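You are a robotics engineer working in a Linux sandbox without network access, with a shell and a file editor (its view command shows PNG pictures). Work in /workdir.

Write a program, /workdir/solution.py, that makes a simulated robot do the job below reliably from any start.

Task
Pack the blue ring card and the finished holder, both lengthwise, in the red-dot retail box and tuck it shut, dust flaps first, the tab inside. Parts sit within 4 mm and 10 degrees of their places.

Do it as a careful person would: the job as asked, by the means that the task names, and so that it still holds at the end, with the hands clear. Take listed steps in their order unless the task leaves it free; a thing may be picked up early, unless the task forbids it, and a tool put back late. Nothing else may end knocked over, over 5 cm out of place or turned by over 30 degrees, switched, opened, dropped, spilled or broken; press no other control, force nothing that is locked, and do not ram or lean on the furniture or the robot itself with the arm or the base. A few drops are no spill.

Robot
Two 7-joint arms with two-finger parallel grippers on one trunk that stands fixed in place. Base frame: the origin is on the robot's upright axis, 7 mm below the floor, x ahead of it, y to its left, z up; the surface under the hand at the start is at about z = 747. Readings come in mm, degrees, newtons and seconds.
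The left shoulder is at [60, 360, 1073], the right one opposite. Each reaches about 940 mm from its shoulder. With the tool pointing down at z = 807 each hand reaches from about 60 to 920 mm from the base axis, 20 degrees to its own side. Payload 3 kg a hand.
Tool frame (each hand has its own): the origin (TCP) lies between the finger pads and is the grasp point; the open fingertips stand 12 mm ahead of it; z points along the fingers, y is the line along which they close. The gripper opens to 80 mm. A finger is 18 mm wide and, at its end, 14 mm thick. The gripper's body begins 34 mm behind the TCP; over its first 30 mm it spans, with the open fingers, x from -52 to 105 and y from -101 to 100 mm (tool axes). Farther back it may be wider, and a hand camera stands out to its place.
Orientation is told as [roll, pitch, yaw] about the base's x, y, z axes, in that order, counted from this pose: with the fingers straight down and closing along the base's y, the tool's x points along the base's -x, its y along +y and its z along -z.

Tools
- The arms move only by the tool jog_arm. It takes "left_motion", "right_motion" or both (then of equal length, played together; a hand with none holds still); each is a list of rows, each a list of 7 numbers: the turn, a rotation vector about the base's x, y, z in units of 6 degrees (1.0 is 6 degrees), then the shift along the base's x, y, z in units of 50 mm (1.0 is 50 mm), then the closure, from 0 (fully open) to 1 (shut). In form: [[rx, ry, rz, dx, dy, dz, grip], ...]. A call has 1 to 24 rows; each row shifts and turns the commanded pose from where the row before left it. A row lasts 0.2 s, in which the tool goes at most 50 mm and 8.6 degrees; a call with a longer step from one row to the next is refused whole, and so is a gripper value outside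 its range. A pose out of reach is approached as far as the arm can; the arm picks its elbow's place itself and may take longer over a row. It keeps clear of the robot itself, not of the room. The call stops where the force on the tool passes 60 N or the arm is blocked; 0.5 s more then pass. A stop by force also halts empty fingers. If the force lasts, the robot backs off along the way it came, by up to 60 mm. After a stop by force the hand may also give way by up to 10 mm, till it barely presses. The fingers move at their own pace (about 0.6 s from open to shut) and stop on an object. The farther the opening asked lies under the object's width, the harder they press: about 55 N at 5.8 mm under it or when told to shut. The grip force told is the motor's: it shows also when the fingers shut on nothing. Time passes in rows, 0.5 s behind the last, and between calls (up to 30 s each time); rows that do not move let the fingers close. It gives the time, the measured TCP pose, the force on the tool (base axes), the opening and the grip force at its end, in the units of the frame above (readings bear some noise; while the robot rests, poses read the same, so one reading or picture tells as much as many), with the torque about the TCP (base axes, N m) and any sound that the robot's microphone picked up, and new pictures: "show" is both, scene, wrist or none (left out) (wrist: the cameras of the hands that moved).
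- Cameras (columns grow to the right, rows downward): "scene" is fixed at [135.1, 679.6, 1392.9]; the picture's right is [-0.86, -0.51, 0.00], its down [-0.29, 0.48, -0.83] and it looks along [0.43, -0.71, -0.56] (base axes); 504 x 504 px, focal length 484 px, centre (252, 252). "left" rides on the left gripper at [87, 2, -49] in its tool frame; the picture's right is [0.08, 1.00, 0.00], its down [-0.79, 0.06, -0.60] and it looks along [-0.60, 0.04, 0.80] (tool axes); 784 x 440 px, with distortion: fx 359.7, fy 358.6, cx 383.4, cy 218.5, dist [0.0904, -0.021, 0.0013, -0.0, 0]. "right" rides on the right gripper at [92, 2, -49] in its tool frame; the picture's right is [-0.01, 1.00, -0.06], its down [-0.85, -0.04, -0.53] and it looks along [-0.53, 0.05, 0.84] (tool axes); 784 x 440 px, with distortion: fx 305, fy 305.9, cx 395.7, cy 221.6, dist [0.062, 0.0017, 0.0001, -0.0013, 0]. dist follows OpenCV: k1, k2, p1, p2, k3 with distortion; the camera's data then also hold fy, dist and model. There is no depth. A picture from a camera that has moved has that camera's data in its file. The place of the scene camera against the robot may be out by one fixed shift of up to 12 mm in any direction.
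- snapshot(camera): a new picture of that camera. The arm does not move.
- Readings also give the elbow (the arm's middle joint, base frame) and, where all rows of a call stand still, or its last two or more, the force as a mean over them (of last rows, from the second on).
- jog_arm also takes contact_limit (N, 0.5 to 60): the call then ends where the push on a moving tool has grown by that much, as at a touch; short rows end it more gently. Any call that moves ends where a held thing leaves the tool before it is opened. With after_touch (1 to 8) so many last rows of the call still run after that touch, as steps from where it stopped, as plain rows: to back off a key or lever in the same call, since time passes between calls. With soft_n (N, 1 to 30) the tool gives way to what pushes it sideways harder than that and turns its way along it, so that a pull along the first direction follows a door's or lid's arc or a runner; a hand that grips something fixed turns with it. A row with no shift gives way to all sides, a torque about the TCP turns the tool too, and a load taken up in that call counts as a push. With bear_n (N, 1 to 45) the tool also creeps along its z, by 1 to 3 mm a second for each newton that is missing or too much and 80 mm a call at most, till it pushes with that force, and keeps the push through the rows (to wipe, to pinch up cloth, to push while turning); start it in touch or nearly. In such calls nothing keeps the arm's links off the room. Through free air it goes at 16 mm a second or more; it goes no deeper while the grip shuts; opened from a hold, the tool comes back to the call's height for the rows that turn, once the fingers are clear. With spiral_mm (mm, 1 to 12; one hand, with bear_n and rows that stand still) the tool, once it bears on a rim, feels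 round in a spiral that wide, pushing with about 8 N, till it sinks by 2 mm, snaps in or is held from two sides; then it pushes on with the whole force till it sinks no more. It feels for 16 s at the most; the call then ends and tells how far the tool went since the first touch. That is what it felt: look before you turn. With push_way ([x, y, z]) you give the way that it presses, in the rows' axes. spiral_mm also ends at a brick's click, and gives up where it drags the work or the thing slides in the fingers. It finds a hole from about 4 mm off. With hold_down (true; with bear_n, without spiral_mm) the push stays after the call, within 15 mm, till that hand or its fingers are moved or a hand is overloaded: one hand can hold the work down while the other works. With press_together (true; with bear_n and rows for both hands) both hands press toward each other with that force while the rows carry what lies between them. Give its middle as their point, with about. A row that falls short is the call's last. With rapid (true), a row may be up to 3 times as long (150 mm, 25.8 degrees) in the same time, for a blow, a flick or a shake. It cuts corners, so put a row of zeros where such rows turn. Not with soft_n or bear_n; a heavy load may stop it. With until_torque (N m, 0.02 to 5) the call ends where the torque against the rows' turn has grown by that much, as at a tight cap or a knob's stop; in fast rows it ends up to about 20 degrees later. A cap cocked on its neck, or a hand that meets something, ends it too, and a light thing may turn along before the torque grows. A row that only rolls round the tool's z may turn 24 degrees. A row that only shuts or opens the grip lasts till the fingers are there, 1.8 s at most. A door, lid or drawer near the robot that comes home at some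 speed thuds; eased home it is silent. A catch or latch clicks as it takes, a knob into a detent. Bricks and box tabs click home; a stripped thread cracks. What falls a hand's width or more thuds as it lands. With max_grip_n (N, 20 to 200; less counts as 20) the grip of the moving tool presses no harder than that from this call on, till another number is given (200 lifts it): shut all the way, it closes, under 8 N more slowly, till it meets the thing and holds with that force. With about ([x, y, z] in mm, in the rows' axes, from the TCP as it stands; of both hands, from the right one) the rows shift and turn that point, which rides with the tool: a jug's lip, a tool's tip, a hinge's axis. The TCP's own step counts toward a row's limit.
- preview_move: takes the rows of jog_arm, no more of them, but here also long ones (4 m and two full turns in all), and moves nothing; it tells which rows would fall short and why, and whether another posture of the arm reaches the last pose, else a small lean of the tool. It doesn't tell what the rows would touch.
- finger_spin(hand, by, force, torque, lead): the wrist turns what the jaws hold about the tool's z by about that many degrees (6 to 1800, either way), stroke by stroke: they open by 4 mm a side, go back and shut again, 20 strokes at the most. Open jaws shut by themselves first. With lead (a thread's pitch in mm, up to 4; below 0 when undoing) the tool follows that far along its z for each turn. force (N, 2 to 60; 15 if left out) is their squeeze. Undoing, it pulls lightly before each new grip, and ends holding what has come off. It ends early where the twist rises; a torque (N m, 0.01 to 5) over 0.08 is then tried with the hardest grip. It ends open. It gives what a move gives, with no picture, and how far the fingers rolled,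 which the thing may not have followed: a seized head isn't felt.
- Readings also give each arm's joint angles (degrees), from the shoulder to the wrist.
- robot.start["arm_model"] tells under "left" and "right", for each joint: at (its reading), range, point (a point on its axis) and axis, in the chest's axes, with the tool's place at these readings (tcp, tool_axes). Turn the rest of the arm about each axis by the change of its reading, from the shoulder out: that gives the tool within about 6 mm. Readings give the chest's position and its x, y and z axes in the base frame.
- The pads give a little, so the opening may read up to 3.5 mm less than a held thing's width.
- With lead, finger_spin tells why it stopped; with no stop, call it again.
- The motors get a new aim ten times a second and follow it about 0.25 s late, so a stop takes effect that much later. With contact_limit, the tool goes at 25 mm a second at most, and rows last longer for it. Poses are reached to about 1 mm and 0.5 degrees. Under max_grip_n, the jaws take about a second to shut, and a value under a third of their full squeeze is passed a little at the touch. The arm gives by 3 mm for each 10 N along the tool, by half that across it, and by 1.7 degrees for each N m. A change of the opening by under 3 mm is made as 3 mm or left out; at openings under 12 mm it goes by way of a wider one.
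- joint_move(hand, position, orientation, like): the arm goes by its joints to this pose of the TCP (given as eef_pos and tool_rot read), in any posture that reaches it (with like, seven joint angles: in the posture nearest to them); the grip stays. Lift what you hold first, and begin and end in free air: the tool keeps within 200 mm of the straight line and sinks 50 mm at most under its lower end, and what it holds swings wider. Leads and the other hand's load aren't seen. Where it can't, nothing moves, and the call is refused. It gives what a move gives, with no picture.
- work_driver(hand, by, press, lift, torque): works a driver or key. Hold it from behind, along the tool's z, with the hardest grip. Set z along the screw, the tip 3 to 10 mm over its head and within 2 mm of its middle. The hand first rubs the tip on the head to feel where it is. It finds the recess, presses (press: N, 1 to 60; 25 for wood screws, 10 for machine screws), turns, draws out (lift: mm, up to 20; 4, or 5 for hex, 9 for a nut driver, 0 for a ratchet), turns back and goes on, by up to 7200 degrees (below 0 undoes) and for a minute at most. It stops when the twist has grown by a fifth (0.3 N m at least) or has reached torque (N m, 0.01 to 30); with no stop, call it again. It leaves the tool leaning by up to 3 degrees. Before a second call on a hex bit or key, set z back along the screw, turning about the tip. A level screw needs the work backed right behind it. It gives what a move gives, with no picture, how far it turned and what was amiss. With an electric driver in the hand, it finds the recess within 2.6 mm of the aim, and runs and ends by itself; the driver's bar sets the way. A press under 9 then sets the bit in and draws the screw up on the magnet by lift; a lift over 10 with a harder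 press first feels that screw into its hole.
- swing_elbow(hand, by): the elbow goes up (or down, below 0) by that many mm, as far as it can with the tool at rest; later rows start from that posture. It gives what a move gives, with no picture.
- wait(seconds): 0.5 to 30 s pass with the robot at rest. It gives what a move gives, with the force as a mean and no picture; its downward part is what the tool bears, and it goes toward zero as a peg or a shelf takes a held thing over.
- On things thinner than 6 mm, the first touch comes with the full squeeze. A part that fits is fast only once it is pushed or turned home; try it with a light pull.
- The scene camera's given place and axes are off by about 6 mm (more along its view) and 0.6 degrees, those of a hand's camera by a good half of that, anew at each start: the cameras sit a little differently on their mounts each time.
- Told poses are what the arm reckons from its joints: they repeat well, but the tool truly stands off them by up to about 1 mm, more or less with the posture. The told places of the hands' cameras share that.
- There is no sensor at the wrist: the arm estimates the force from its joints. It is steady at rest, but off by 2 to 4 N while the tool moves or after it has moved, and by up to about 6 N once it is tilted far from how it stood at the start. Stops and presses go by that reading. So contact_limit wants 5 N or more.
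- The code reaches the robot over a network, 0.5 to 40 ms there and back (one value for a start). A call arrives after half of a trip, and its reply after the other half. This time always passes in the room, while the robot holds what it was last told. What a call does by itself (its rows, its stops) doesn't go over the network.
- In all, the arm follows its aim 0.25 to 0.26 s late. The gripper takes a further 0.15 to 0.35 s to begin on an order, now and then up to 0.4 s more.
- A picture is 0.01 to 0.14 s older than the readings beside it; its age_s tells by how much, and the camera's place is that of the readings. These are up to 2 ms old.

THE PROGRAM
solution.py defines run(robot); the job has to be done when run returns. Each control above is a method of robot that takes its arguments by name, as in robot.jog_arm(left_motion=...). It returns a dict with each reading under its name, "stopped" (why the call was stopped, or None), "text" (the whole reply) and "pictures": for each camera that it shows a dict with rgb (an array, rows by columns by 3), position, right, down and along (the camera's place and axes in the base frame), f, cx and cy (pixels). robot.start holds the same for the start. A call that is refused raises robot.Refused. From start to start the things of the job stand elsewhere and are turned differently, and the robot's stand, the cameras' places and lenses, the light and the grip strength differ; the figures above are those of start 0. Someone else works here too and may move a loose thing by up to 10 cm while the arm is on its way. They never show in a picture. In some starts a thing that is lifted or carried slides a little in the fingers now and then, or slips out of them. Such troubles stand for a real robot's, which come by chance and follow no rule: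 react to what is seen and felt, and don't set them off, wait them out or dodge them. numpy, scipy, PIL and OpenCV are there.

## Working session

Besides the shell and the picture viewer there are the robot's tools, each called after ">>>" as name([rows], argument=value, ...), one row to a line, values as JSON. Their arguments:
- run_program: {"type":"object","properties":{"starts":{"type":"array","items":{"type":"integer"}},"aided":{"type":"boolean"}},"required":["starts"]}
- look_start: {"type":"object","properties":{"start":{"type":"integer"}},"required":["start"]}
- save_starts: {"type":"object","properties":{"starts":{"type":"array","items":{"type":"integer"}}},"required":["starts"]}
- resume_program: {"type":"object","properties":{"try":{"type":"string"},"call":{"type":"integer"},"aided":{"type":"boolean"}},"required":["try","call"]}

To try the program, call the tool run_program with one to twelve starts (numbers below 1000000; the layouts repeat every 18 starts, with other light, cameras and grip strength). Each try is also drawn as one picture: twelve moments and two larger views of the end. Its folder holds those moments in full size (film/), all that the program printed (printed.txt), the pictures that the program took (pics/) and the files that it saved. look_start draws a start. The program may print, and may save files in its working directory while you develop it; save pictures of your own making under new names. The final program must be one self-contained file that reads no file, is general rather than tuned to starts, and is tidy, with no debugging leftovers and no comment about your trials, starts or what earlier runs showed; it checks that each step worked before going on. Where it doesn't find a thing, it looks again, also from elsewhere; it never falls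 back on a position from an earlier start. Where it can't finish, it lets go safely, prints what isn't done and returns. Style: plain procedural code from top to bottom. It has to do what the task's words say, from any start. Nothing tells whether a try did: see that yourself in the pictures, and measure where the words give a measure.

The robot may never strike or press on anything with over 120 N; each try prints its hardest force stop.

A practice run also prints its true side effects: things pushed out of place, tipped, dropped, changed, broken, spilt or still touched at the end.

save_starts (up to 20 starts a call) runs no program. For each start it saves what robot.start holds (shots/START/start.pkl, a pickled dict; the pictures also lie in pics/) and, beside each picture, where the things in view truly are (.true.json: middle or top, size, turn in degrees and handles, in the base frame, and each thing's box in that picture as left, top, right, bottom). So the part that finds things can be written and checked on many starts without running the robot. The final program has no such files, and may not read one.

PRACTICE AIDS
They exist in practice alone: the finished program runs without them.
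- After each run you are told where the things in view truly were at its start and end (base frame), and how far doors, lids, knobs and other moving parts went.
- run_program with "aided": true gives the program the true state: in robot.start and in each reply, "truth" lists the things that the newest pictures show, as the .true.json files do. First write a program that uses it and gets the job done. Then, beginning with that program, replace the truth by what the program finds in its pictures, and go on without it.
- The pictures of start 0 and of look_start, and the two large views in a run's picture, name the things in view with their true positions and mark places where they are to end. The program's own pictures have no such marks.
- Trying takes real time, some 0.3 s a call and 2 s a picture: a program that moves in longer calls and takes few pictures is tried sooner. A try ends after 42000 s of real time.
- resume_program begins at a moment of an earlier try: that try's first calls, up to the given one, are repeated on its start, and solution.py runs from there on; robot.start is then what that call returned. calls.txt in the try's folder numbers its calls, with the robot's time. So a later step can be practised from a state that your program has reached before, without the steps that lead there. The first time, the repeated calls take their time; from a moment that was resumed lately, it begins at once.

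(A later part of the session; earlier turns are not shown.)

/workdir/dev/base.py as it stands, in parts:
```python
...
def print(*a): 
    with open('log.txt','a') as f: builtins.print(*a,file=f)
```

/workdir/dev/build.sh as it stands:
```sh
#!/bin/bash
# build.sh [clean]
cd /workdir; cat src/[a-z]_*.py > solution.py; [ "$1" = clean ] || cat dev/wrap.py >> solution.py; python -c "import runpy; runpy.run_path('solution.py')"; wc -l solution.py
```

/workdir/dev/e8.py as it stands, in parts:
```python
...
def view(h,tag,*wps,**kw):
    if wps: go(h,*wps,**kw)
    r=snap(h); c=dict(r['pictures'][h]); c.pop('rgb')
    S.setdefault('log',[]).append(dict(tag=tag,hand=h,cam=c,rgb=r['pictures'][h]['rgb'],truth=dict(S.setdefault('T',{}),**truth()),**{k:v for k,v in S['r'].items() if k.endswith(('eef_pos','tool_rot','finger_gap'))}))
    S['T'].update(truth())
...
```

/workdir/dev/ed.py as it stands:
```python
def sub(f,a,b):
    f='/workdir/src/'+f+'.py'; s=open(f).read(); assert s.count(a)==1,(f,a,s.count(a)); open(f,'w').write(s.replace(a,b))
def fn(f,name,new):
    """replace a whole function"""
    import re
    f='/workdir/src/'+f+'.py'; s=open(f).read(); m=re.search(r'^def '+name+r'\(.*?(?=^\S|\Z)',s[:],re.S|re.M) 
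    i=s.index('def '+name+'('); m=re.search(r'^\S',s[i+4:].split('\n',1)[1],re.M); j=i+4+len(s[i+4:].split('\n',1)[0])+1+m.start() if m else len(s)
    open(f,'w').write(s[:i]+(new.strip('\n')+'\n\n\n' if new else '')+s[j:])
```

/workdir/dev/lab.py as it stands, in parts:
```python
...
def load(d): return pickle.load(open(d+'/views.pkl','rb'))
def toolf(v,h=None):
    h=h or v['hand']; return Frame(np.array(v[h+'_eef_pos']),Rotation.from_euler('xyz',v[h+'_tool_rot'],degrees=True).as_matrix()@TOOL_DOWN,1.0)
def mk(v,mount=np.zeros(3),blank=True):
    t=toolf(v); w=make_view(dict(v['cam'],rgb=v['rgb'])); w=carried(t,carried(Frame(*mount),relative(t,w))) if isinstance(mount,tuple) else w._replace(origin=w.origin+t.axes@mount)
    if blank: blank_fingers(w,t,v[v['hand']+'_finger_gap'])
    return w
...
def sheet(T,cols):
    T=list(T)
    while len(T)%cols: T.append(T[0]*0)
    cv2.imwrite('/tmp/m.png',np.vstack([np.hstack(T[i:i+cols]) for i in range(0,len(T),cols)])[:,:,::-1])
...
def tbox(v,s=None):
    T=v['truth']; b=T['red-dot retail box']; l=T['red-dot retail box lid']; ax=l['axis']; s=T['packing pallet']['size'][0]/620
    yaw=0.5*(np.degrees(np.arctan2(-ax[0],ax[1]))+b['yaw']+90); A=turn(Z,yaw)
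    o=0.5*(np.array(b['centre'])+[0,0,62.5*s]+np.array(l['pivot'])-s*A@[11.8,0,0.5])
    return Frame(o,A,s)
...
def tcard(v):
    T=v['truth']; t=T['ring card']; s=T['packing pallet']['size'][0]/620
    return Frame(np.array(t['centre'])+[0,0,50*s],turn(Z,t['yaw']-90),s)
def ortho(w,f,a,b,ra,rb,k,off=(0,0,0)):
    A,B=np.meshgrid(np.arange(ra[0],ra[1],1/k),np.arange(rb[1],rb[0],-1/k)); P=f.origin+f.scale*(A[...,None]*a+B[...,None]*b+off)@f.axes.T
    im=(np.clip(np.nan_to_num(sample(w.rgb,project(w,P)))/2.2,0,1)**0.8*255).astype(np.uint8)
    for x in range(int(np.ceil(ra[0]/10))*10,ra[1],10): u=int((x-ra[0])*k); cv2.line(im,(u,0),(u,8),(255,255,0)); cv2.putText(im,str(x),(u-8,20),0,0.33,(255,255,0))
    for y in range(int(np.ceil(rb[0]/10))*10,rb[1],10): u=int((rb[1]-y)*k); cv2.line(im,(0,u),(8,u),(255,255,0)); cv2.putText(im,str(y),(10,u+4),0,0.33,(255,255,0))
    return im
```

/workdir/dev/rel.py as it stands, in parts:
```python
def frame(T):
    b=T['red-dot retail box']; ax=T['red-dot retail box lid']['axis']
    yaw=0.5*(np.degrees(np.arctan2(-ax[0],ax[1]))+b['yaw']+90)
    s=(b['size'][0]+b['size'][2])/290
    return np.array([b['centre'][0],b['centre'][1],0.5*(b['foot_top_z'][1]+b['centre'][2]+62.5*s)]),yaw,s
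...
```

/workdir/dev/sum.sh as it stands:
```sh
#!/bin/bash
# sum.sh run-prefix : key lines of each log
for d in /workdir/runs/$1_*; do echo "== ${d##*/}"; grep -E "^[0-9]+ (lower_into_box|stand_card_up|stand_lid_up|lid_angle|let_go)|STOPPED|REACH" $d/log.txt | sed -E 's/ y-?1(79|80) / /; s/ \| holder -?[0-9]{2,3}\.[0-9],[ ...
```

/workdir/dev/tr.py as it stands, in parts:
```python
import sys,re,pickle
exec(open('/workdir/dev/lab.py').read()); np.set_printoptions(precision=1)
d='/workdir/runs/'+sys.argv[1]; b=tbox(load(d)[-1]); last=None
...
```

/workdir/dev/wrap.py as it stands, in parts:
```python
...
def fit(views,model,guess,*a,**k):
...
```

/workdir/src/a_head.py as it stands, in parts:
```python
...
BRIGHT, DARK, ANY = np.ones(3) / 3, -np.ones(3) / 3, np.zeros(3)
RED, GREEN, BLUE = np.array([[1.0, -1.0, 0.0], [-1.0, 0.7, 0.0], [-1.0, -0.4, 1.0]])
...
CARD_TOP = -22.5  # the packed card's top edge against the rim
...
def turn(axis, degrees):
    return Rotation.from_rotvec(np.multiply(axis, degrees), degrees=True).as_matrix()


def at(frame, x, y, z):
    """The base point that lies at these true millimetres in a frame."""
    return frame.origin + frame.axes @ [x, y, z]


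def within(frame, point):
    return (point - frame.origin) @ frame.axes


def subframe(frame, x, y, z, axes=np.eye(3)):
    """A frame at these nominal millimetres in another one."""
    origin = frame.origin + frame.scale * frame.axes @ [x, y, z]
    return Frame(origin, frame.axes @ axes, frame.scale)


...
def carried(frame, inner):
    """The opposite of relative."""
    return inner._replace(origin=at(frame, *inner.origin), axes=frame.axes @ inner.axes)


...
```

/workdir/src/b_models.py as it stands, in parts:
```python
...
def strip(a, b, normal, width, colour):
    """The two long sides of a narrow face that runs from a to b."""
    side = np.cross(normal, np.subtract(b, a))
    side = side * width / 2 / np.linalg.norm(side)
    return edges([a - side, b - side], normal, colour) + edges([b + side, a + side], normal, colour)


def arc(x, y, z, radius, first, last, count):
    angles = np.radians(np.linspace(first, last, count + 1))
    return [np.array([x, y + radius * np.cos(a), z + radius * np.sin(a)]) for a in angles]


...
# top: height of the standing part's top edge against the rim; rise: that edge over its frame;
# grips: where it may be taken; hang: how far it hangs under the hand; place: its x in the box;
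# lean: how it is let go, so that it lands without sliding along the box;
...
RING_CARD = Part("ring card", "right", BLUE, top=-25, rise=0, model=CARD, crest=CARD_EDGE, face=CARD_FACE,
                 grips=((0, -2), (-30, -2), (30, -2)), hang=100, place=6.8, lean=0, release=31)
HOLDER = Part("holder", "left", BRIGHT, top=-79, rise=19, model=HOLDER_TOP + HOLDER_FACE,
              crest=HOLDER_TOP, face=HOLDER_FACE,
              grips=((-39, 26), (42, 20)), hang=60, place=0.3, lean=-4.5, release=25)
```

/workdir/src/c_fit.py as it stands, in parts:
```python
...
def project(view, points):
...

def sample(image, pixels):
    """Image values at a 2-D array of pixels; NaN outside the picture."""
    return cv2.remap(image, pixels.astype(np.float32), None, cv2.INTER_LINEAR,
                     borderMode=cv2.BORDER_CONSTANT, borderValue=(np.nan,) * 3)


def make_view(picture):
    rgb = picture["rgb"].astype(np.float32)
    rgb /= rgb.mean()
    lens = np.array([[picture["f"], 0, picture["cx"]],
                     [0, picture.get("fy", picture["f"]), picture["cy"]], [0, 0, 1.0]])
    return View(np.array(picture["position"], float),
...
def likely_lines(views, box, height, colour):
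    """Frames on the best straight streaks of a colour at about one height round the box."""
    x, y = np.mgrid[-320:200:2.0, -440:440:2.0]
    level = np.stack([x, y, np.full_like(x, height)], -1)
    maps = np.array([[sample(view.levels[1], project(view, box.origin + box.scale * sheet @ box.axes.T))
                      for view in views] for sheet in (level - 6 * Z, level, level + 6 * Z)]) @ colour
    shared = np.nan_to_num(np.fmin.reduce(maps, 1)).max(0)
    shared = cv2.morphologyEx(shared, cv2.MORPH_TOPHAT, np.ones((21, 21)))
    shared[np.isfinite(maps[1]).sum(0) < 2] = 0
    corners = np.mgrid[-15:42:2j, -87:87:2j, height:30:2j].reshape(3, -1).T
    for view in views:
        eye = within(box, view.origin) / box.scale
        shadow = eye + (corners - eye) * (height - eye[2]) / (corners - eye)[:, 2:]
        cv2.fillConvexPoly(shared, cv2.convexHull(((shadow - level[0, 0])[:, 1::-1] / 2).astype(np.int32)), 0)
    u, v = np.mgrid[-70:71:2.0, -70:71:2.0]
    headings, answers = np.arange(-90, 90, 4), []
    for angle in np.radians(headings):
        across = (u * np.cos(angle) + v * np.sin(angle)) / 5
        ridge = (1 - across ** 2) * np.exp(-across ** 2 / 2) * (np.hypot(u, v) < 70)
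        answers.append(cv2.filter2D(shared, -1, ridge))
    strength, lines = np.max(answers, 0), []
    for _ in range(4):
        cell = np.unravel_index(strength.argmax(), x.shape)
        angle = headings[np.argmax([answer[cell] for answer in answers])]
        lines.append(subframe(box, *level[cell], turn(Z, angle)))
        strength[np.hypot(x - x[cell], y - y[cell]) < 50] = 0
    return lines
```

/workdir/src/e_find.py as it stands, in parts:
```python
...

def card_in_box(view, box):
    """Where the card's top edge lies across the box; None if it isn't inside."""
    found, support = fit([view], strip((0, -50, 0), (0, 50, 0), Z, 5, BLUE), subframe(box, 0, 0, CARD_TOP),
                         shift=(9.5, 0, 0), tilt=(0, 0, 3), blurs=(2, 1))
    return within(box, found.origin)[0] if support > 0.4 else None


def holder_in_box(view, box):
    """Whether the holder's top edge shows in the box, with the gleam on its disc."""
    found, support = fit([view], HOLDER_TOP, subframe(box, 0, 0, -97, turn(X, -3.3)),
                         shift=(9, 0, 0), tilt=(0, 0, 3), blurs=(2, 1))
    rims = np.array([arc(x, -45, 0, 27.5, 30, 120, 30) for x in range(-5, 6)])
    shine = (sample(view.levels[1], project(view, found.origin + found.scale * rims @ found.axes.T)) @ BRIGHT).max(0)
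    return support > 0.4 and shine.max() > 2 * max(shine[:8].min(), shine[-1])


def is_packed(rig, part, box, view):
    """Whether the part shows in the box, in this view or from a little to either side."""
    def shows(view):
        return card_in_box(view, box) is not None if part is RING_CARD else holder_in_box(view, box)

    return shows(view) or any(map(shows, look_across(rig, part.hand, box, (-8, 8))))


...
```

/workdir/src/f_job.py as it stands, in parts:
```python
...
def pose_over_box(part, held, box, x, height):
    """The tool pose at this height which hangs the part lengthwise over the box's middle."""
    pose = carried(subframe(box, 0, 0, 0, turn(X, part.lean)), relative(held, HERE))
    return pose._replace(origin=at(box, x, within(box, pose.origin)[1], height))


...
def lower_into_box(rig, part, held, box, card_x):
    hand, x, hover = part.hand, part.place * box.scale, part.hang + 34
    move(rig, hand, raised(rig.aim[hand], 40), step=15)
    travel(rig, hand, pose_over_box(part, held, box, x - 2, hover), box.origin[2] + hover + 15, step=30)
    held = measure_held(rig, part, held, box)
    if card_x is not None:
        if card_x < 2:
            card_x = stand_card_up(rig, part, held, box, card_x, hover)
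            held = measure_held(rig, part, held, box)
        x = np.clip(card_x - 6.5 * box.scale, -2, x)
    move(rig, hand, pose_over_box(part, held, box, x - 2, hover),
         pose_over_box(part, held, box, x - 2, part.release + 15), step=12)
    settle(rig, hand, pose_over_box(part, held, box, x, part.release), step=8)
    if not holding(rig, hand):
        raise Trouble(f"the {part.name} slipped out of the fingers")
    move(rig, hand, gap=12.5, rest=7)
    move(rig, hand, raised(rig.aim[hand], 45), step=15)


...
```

```bash
cd /workdir && sed -i 's/|let_go)/|let_go|steady_box|card_in_box)/' dev/sum.sh; dev/sum.sh 025; grep -E "card_in_box" runs/025_start32/log.txt | cut -c1-120; grep -B4 -A3 "left the tool" runs/025_start32/trace.txt | sed -E 's/\| holder.*//' | cut -c1-200
```

```text
== 025_start30
145 lower_into_box - box t0 | card 0.0,1.0,-10 t9 h-1| L92 R92 lid 140 tab 11
155 card_in_box -8.1 box t0 | card 0.0,1.0,-10 t9 h-1| L92 R92 lid 140 tab 11
165 card_in_box -8.3 box t0 | card 0.0,1.0,-10 t9 h-1| L92 R92 lid 140 tab 11
201 card_in_box 6.8 box t0 | card 7.1,1.8,-10 t0 h0 | holder -5.0,-0.8,126 t90 y0 h11 | L92 R92 lid 140 tab 12
201 stand_card_up 6.8 box t0 | card 7.1,1.8,-10 t0 h0 | holder -5.0,-0.8,126 t90 y0 h11 | L92 R92 lid 140 tab 12
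209 lower_into_box - box t0 | card 7.1,1.8,-10 t0 h0 | holder -4.1,-1.9,-34 t96 y-1 h9 | L91 R91 lid 140 tab 12
252 steady_box  box t2 | card 6.1,1.8,-10 t2 h0 | holder -3.1,-1.9,-33 t88 y-1 h8 | L42 R41 lid 139 tab 12
273 stand_lid_up [16.6 -0.  33.6] box t2 | card 6.1,1.8,-10 t2 h0 | holder -3.1,-1.9,-33 t88 y-1 h8 | L42 R42 lid 106 tab 21
286 lid_angle 21.6 box t3 | card 6.1,2.8,-10 t3 h0 | holder -3.0,-0.9,-33 t87 y0 h8 | L14 R14 lid 24 tab 104
296 lid_angle -0.9 box t2 | card 6.1,2.8,-10 t2 h0 | holder -3.0,-0.9,-33 t88 y0 h8 | L1 R1 lid -0 tab 88
303 let_go - box t0 | card 6.1,2.8,-10 t0 h0 | holder -2.0,-0.9,-34 t91 y-1 h9 | L1 R1 lid -0 tab 88
== 025_start31
145 lower_into_box - box t0 | card -1.0,0.1,-10 t9 h-0| L92 R92 lid 138 tab 11
155 card_in_box -7.3 box t0 | card -1.0,0.1,-10 t9 h-0| L92 R92 lid 138 tab 11
165 card_in_box -7.9 box t0 | card -1.0,0.1,-10 t9 h-0| L92 R92 lid 138 tab 11
202 card_in_box 6.9 box t0 | card 6.0,0.7,-9 t0 h1 | holder -5.1,-1.7,124 t90 y0 h8 | L92 R92 lid 138 tab 12
202 stand_card_up 6.9 box t0 | card 6.0,0.7,-9 t0 h1 | holder -5.1,-1.7,124 t90 y0 h8 | L92 R92 lid 138 tab 12
210 lower_into_box - box t0 | card 6.0,0.7,-9 t0 h1 | holder -1.3,-4.9,-33 t91 y0 h8 | L91 R91 lid 138 tab 12
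252 steady_box  box t2 | card 6.0,0.7,-9 t2 h1 | holder -2.2,-3.9,-32 t88 y0 h7 | L42 R42 lid 137 tab 12
273 stand_lid_up [ 7.7  0.  33.1] box t2 | card 6.0,0.7,-9 t2 h1 | holder -1.2,-3.9,-32 t88 y0 h7 | L42 R42 lid 93 tab 20
286 lid_angle 17.1 box t2 | card 6.0,0.7,-9 t2 h1 | holder -2.2,-3.9,-32 t88 y0 h7 | L11 R11 lid 19 tab 102
296 lid_angle 0.6 box t2 | card 6.0,0.7,-9 t2 h1 | holder -1.2,-3.9,-32 t88 y0 h7 | L1 R1 lid -0 tab 88
303 let_go - box t0 | card 6.0,0.7,-9 t0 h1 | holder -1.2,-3.9,-33 t91 y0 h8 | L1 R1 lid -0 tab 88
== 025_start32
STOPPED 137 stopped in row 11 (right hand): the held thing left the tool; the commanded pose is now the measured one
148 card_in_box -7.7 box t0 | card -93.2,-111.2,-35 t90 h-46| L92 R92 lid 140 tab 11
158 card_in_box 9.5 box t0 | card -93.2,-111.2,-35 t90 h-46| L92 R92 lid 140 tab 11
193 lower_into_box - box t0 | card -93.2,-111.2,-35 t90 h-46 | holder -1.3,-2.9,-34 t91 y0 h8 | L91 R91 lid 139 tab 12
236 steady_box  box t3 | card -96.2,-110.9,-35 t90 h-46 | holder -2.3,-2.8,-33 t87 y0 h9 | L42 R42 lid 138 tab 12
257 stand_lid_up [ 9.1  0.  33.4] box t3 | card -96.2,-110.9,-35 t90 h-46 | holder -2.3,-2.8,-33 t87 y0 h9 | L42 R42 lid 98 tab 32
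270 lid_angle 18.3 box t3 | card -96.2,-110.9,-35 t90 h-46 | holder -2.3,-2.8,-33 t87 y0 h9 | L11 R11 lid 20 tab 102
280 lid_angle -0.8 box t2 | card -96.2,-110.9,-35 t90 h-46 | holder -2.3,-2.8,-33 t88 y0 h9 | L1 R1 lid -0 tab 88
287 let_go - box t0 | card -93.2,-111.2,-35 t90 h-46 | holder -0.3,-3.0,-34 t91 y0 h8 | L1 R1 lid -0 tab 88
== 025_start35
145 lower_into_box - box t0 | card -1.9,1.2,-9 t9 h-0| L92 R92 lid 138 tab 11
155 card_in_box -7.6 box t0 | card -1.9,1.2,-9 t9 h-0| L92 R92 lid 138 tab 11
165 card_in_box -7.8 box t0 | card -1.9,1.2,-9 t9 h-0| L92 R92 lid 138 tab 11
202 card_in_box 6.3 box t0 | card 5.2,1.5,-9 t0 h1 | holder -4.2,-1.6,124 t90 y0 h10 | L92 R92 lid 138 tab 12
202 stand_card_up 6.3 box t0 | card 5.2,1.5,-9 t0 h1 | holder -4.2,-1.6,124 t90 y0 h10 | L92 R92 lid 138 tab 12
210 lower_into_box - box t0 | card 5.2,1.5,-9 t0 h1 | holder -1.1,-0.9,-32 t91 y0 h8 | L91 R91 lid 138 tab 12
252 steady_box  box t2 | card 5.2,1.5,-9 t2 h-0 | holder -1.1,-0.9,-31 t88 y0 h8 | L42 R42 lid 137 tab 12
273 stand_lid_up [13.4 -0.  33.1] box t2 | card 5.2,1.5,-9 t2 h-0 | holder -1.1,-0.9,-31 t88 y1 h7 | L42 R42 lid 102 tab 17
286 lid_angle 22.8 box t2 | card 5.2,1.5,-9 t2 h-0 | holder -1.1,-0.9,-31 t88 y0 h8 | L15 R15 lid 25 tab 104
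296 lid_angle 1.2 box t2 | card 5.2,1.5,-9 t2 h-0 | holder -1.1,-0.9,-31 t88 y1 h7 | L1 R1 lid -0 tab 88
303 let_go - box t0 | card 6.3,2.3,-9 t0 h1 | holder 0.0,0.0,-32 t91 y0 h8 | L1 R1 lid -0 tab 88
  148 card_in_box<shows 0.56 [ -7.   -0.1 -22.3] [0.  0.  2.4] s-0.3 0.0s
148 card_in_box -7.7 box t0 | card -93.2,-111.2,-35 t90 y179 h-46 | holder -91.9,185.9,-37 t91 y-121 h8 | L92 R92 lid 14
  158 card_in_box<pack 0.49 [  9.3  -0.7 -21.9] [0.  0.  0.2] s-0.3 0.0s
158 card_in_box 9.5 box t0 | card -93.2,-111.2,-35 t90 y179 h-46 | holder -91.9,185.9,-37 t91 y-121 h8 | L92 R92 lid 140
133 158.6 pick r [ 445.3 -104.6  839.9] [ 0.   0.  95.1] 30.2 [-1.4 -1.4  2.2] box t0 | card -98.3,-202.1,-12 t0 y-180 h0 
134 159.5 pick r [ 446.8 -105.   840.9] [ 0.   0.  95.1] 30.2 [-0.6  1.1  1. ] box t0 | card -98.3,-202.1,-12 t0 y-180 h0 
135 161.3 pick r [ 446.8 -105.   840.9] [ 0.   0.  95.1] 4.0 [-0.6  1.1  1. ] box t0 | card -98.3,-202.1,-12 t0 y-180 h0 
136 162.4 lower_into_box r [ 446.5 -104.5  881.3] [ 0.   0.  95.2] 4.0 [ 1.1 -0.1 -1.3] box t0 | card -98.3,-202.1,28 t0 y-180 h-1 
137 164.8 lower_into_box r [ 499.5   30.4 1017.1] [ 0.2  0.2 95.1] 0.0 [-0.8 -0.9 -0.8] box t0 | card -59.1,-111.2,-13 t8 y-180 h0 
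138 166.6 pack r [ 499.5   30.3 1017.2] [ 0.2  0.2 95.1] 14.0 [-1.6 -0.5  0.3] box t0 | card -93.2,-111.2,-35 t90 y179 h-46 
139 167.9 park l [ 427.8  437.9 1038.6] [  0.1  -0.1 -44.8] 56.0 [-0.4  0.3  0.8] box t0 | card -93.2,-111.2,-35 t90 y179 h-46 
140 169.6 measure_box r [437.9  86.3 943. ] [ 0.1  0.2 95.1] 14.0 [-0.8 -1.6 -0.1] box t0 | card -93.2,-111.2,-35 t90 y179 h-46 
```

View /workdir/runs/025_start32/film.png

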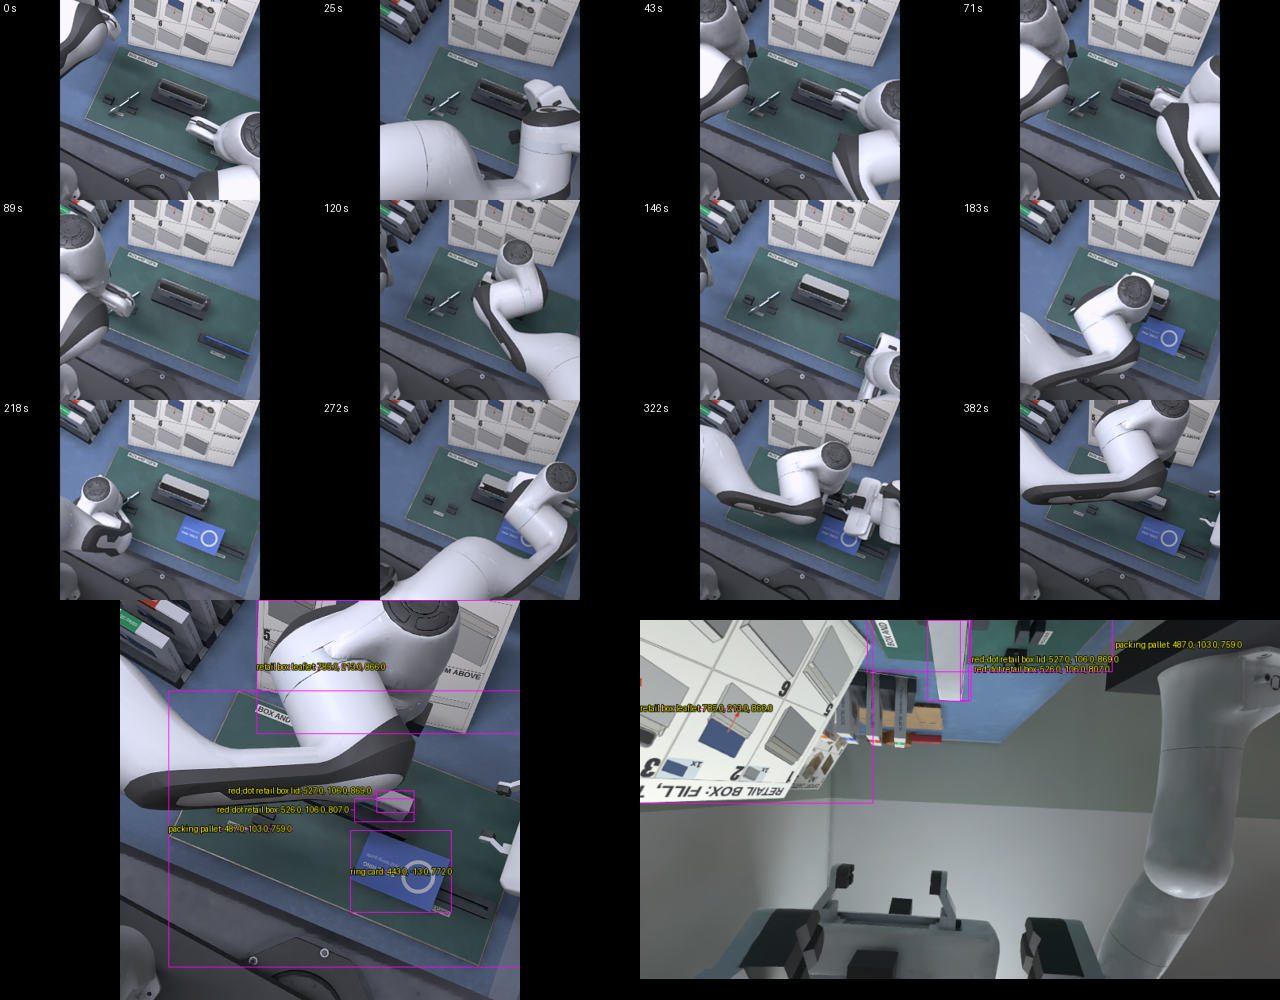

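```bash
cd /workdir
cat > dev/land.py <<'E'
import sys,glob,re
exec(open('/workdir/dev/lab.py').read()); np.set_printoptions(precision=1)
for d in sorted(sum([glob.glob('/workdir/runs/'+a+'_*') for a in sys.argv[1:]],[])):
    L=open(d+'/trace.txt').read().split('\n'); out=d[-11:].replace('start','')
    for h,n in(('r','card'),('l','holder')):
        R=[l for l in L if f' lower_into_box {h} ' in l]
        g=lambda l:re.sub(r' y-?\d+','',re.search(n+r' ([^|]*)',l).group(1))
        if len(R)>3: out+=f" {n[0]}: {g(R[-3])}> {g(R[-1])}> {g(L[-2])}|"
    print(out)
E
python dev/land.py 024 025
cat > /tmp/a.py <<'E'
exec(open('/workdir/dev/lab.py').read())
for d in sorted(glob.glob('runs/02[45]_*')):
    L=load(d); V=[v for v in L if v['tag'] in('measure_box','is_packed','stand_card_up')]
    out=[]
    for v in V[:18]:
        b=tbox(v); x=within(b,toolf(v).origin)[0]
        if abs(x)<12 and v['truth']['red-dot retail box']['tilt']<1:
            inside=abs(within(b,tcard(v).origin)[1])<30; view=mk(v,v['mount'])
            found, support = fit([view], strip((0, -50, 0), (0, 50, 0), Z, 5, BLUE), subframe(b, 0, 0, CARD_TOP),shift=(9.5, 0, 0), tilt=(0, 0, 3), blurs=(2, 1))
            P=np.array([[at(f,x,y,0) for y in range(-30,31,5)] for f,x in((found,0),(b,-11.7*b.scale))])
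            c,w=np.nanmean(sample(view.levels[1],project(view,P)),1)
            out.append(f"{'IN' if inside else 'out'}:{support:.2f},{c[2]/c[0]/(w[2]/w[0]):.2f}")
    print(d[-11:],*out)
E
python /tmp/a.py
```

```text
024_30 c: 7.0,-1.3,46 t0 h0 > 6.0,-1.2,-10 t0 h0 > 6.0,-1.2,-10 t0 h0 | h: -3.0,1.1,126 t90 h11 > -3.0,0.1,126 t90 h11 > -85.9,187.9,-37 t91 h9 |
024_31 c: 5.9,-2.3,45 t1 h2 > 5.9,-2.3,-9 t0 h1 > 5.9,-2.3,-9 t0 h1 |
024_32 c: 6.8,-2.6,46 t0 h0 > 6.8,-2.6,-9 t0 h0 > -0.2,-3.0,-10 t7 h0 | h: -1.3,-2.9,58 t90 h12 > -2.3,-3.8,-34 t91 h8 > -5.2,-2.6,-34 t93 h8 |
024_33 c: 6.1,-2.9,45 t0 h1 > 6.0,-1.9,-9 t0 h-0 > 7.1,-1.8,-9 t0 h-0 | h: -1.0,-2.0,56 t89 h13 > -1.9,-3.0,-31 t91 h7 > -0.9,-3.0,-32 t90 h7 |
024_35 c: 6.0,-0.6,45 t0 h-0 > 6.0,-0.6,-9 t1 h1 > 6.0,-0.5,-9 t0 h1 |
024_36 c: 6.0,-1.0,47 t0 h1 > 6.0,-1.0,-9 t0 h1 > 6.0,-1.0,-9 t0 h1 | h: -2.0,-1.0,59 t90 h12 > -2.0,-1.0,-33 t91 h8 > -2.0,-1.0,-33 t91 h8 |
025_30 c: 3.0,-0.1,46 t5 h1 > 0.0,1.0,-10 t9 h-1 > 6.1,2.8,-10 t0 h0 | h: -0.0,-1.0,56 t90 h14 > -4.1,-1.9,-34 t96 h9 > -2.0,-0.9,-34 t91 h9 |
025_31 c: 2.0,-0.1,45 t5 h-0 > -1.0,0.1,-10 t9 h-0 > 6.0,0.7,-9 t0 h1 | h: -1.1,-1.9,55 t90 h11 > -1.3,-4.9,-33 t91 h8 > -1.2,-3.9,-33 t91 h8 |
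025_32 h: -0.2,-2.0,58 t90 h12 > -1.3,-2.9,-34 t91 h8 > -0.3,-3.0,-34 t91 h8 |
025_35 c: 1.1,0.9,45 t5 h1 > -1.9,1.2,-9 t9 h-0 > 6.3,2.3,-9 t0 h1 | h: -0.1,-1.0,56 t90 h13 > -1.1,-0.9,-32 t91 h8 > 0.0,0.0,-32 t91 h8 |
024_start30 out:0.65,0.94 out:0.64,0.95 IN:0.66,1.26 IN:0.65,1.08 IN:0.75,1.78 IN:0.76,1.72 IN:0.87,1.77
024_start31 out:0.32,0.90 out:0.49,0.91 IN:0.70,1.41 IN:0.92,1.99
024_start32 out:0.62,0.88 out:0.60,0.89 IN:0.83,1.46 IN:0.94,2.07 IN:0.92,2.23 IN:0.84,1.43
024_start33 out:0.41,0.98 out:0.53,1.03 IN:0.88,1.56 IN:0.97,2.17 IN:0.97,2.23 IN:0.70,1.95
024_start35 out:0.51,0.96 out:0.65,0.97 IN:0.88,1.51 IN:0.98,2.21 IN:0.96,2.13 IN:0.92,2.05 IN:0.97,2.10
024_start36 out:0.51,0.90 out:0.56,0.92 IN:0.63,1.22 IN:0.92,2.16 IN:0.90,2.14 IN:0.78,1.18
025_start30 out:0.69,0.92 out:0.56,0.95 IN:0.80,1.64 IN:0.84,1.87 IN:0.68,1.40 IN:0.74,1.02 IN:0.81,1.17
025_start31 out:0.45,0.88 out:0.51,0.93 IN:0.66,1.68 IN:0.89,2.15 IN:0.94,1.89 IN:0.89,1.98 IN:0.53,1.58
025_start32 out:0.65,0.87 out:0.57,0.86 out:0.56,0.87 out:0.53,0.90 out:0.62,0.95 out:0.72,1.06
025_start35 out:0.52,0.96 out:0.68,0.97 IN:0.81,1.64 IN:0.93,2.18 IN:0.96,2.06 IN:0.93,2.17 IN:0.60,1.52
```

```bash
cd /workdir && cat > /tmp/a.py <<'E'
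exec(open('/workdir/dev/lab.py').read())
T=[]
for d,I in (('024_start30',(0,2,3,4)),('024_start36',(0,2,3,5)),('025_start30',(2,4,5,6))):
    L=load('runs/'+d); V=[v for v in L if v['tag'] in('measure_box','is_packed','stand_card_up')][:18]
    V=[v for v in V if abs(within(tbox(v),toolf(v).origin)[0])<12]
    for i in I:
        v=V[i]; w=mk(v,v['mount']); b=tbox(v)
        im=ortho(w,b,Y,X,(-110,110),(-18,18),2.6,(0,0,CARD_TOP)); cv2.putText(im,d[-2:]+v['hand'][0],(30,80),0,0.5,(255,0,0)); T.append(np.clip(im*1.2,0,255).astype(np.uint8))
sheet(T,2)
E
python /tmp/a.py
```

```text
(no output)
```

View /tmp/m.png

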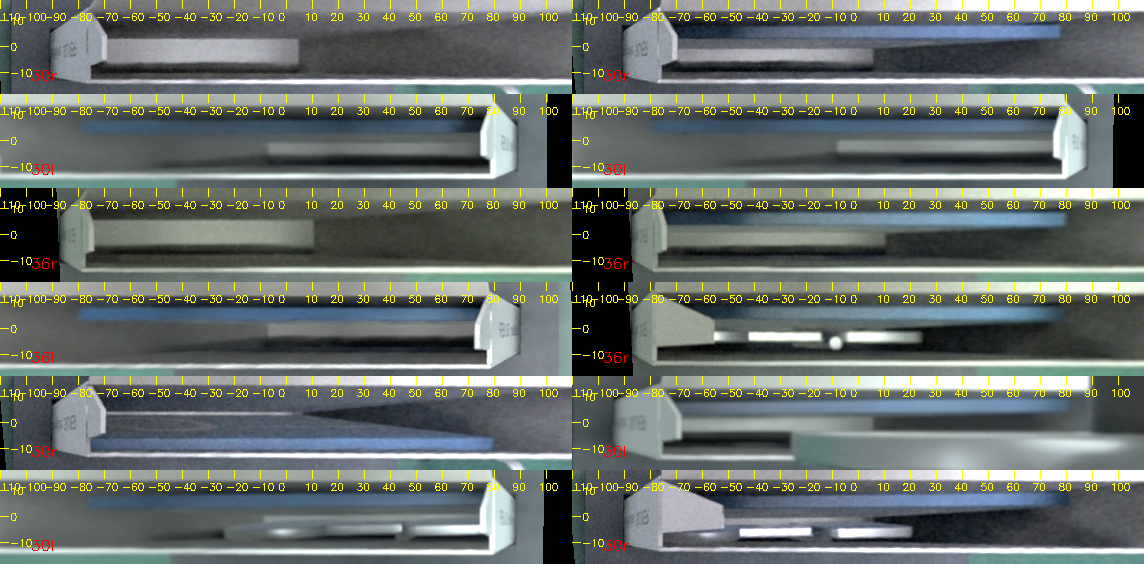

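```bash
cd /workdir && python - <<'E'
exec(open('/workdir/dev/ed.py').read())
fn('c_fit','sample','''
def sample(image, pixels):
    """Image values at a 2-D array of pixels; NaN outside the picture."""
    return cv2.remap(image, pixels.astype(np.float32), None, cv2.INTER_LINEAR,
                     borderMode=cv2.BORDER_CONSTANT, borderValue=(np.nan,) * 3)


def colours_at(view, frame, points):
    """The colours seen at a 2-D array of nominal points in a frame."""
    return sample(view.levels[1], project(view, frame.origin + frame.scale * np.array(points) @ frame.axes.T))
''')
sub('c_fit','''    maps = np.array([[sample(view.levels[1], project(view, box.origin + box.scale * sheet @ box.axes.T))
                      for view in views] for sheet in (level - 6 * Z, level, level + 6 * Z)]) @ colour''','''    maps = np.array([[colours_at(view, box, level + z * Z) for view in views] for z in (-6, 0, 6)]) @ colour''')
fn('e_find','card_in_box','''
def card_in_box(view, box):
    """Where the card's blue top edge lies across the box; None if it isn't inside."""
    across = np.arange(-12, 12, 0.5)
    colours = colours_at(view, box, [[(x, y, CARD_TOP) for y in range(-45, 46, 5)] for x in across])
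    red, _, blue = np.nansum(colours, 1).T + 1e-6
    red *= np.percentile(blue / red, 15)
    excess = np.convolve(blue - red, np.hanning(15) / 7, "same")
    best = excess.argmax()
    return across[best] * box.scale if excess[best] > 0.35 * red[best] else None
''')
sub('e_find','''    rims = np.array([arc(x, -45, 0, 27.5, 30, 120, 30) for x in range(-5, 6)])
    shine = (sample(view.levels[1], project(view, found.origin + found.scale * rims @ found.axes.T)) @ BRIGHT).max(0)
''','''    shine = (colours_at(view, found, [arc(x, -45, 0, 27.5, 30, 120, 30) for x in range(-5, 6)]) @ BRIGHT).max(0)
''')
sub('b_models','place=6.8,','place=(7.3, -0.5),'); sub('b_models','place=0.3,','place=(0.6, 2),'); sub('b_models','place: its x in the box;','place: its x and y over the box;')
sub('f_job','pose = carried(subframe(box, 0, 0, 0, turn(X, part.lean))','pose = carried(subframe(box, *part.place, 0, turn(X, part.lean))')
sub('f_job','part.place * box.scale','part.place[0] * box.scale')
E
cat > /tmp/a.py <<'E'
exec(open('/workdir/dev/lab.py').read())
for d in sorted(glob.glob('runs/02[45]_*')):
    L=load(d); V=[v for v in L if v['tag'] in('measure_box','is_packed','stand_card_up')]
    out=[]
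    for v in V[:18]:
        b=tbox(v); x=within(b,toolf(v).origin)[0]
        if abs(x)<12 and v['truth']['red-dot retail box']['tilt']<1:
            inside=abs(within(b,tcard(v).origin)[1])<30; view=mk(v,v['mount'])
            across = np.arange(-12, 12, 0.5)
            colours = colours_at(view, b, [[(x, y, CARD_TOP) for y in range(-45, 46, 5)] for x in across])
            red, _, blue = np.nansum(colours, 1).T + 1e-6
            red *= np.percentile(blue / red, 15)
            excess = np.convolve(blue - red, np.hanning(15) / 7, "same"); best = excess.argmax()
            out.append(f"IN {excess[best]/red[best]:.2f} {across[best]*b.scale:.1f}/{within(b,tcard(v).origin)[0]:.0f}" if inside else f"{excess[best]/red[best]:.2f}")
    print(d[-11:],*out)
E
python /tmp/a.py; dev/build.sh
```

```text
024_start30 0.02 0.03 IN 0.47 5.9/6 IN 0.66 5.4/6 IN 0.69 5.9/6 IN 0.68 5.4/6 IN 0.66 6.4/6
024_start31 0.06 0.12 IN 0.41 7.1/6 IN 0.98 6.6/6
024_start32 0.03 0.03 IN 0.51 7.9/7 IN 1.00 6.9/7 IN 1.06 6.9/7 IN 0.50 7.9/7
024_start33 0.04 0.07 IN 0.48 5.6/6 IN 1.02 6.5/6 IN 0.97 7.0/7 IN 0.51 6.1/7
024_start35 0.02 0.05 IN 0.45 6.1/6 IN 1.11 7.0/6 IN 1.02 6.1/6 IN 1.00 6.1/6 IN 1.06 6.1/6
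024_start36 0.05 0.04 IN 0.50 6.4/6 IN 1.06 5.9/6 IN 0.96 5.4/6 IN 0.49 5.9/6
025_start30 0.01 0.03 IN 0.39 -7.4/-0 IN 0.71 -7.9/-0 IN 0.43 6.4/7 IN 0.65 6.4/7 IN 0.42 6.4/6
025_start31 0.06 0.10 IN 0.48 -7.1/-1 IN 0.95 -8.0/-1 IN 0.79 6.1/6 IN 0.88 6.1/6 IN 0.42 6.1/6
025_start32 0.03 0.03 0.03 0.07 0.11 0.03
025_start35 0.03 0.05 IN 0.39 -7.9/-2 IN 0.87 -7.5/-2 IN 0.95 6.1/5 IN 1.05 6.1/5 IN 0.48 5.1/5
936 solution.py
```

```bash
cd /workdir && sed -i 's/excess\[best\] > 0.35 \* red/excess[best] > 0.24 * red/' src/e_find.py && dev/build.sh && sed -i 's/|steady_box|card_in_box)/)/; s/(lower_into_box|stand_card_up|stand_lid_up|lid_angle/(stand_card_up|lid_angle/' dev/sum.sh
```

```text
936 solution.py
```

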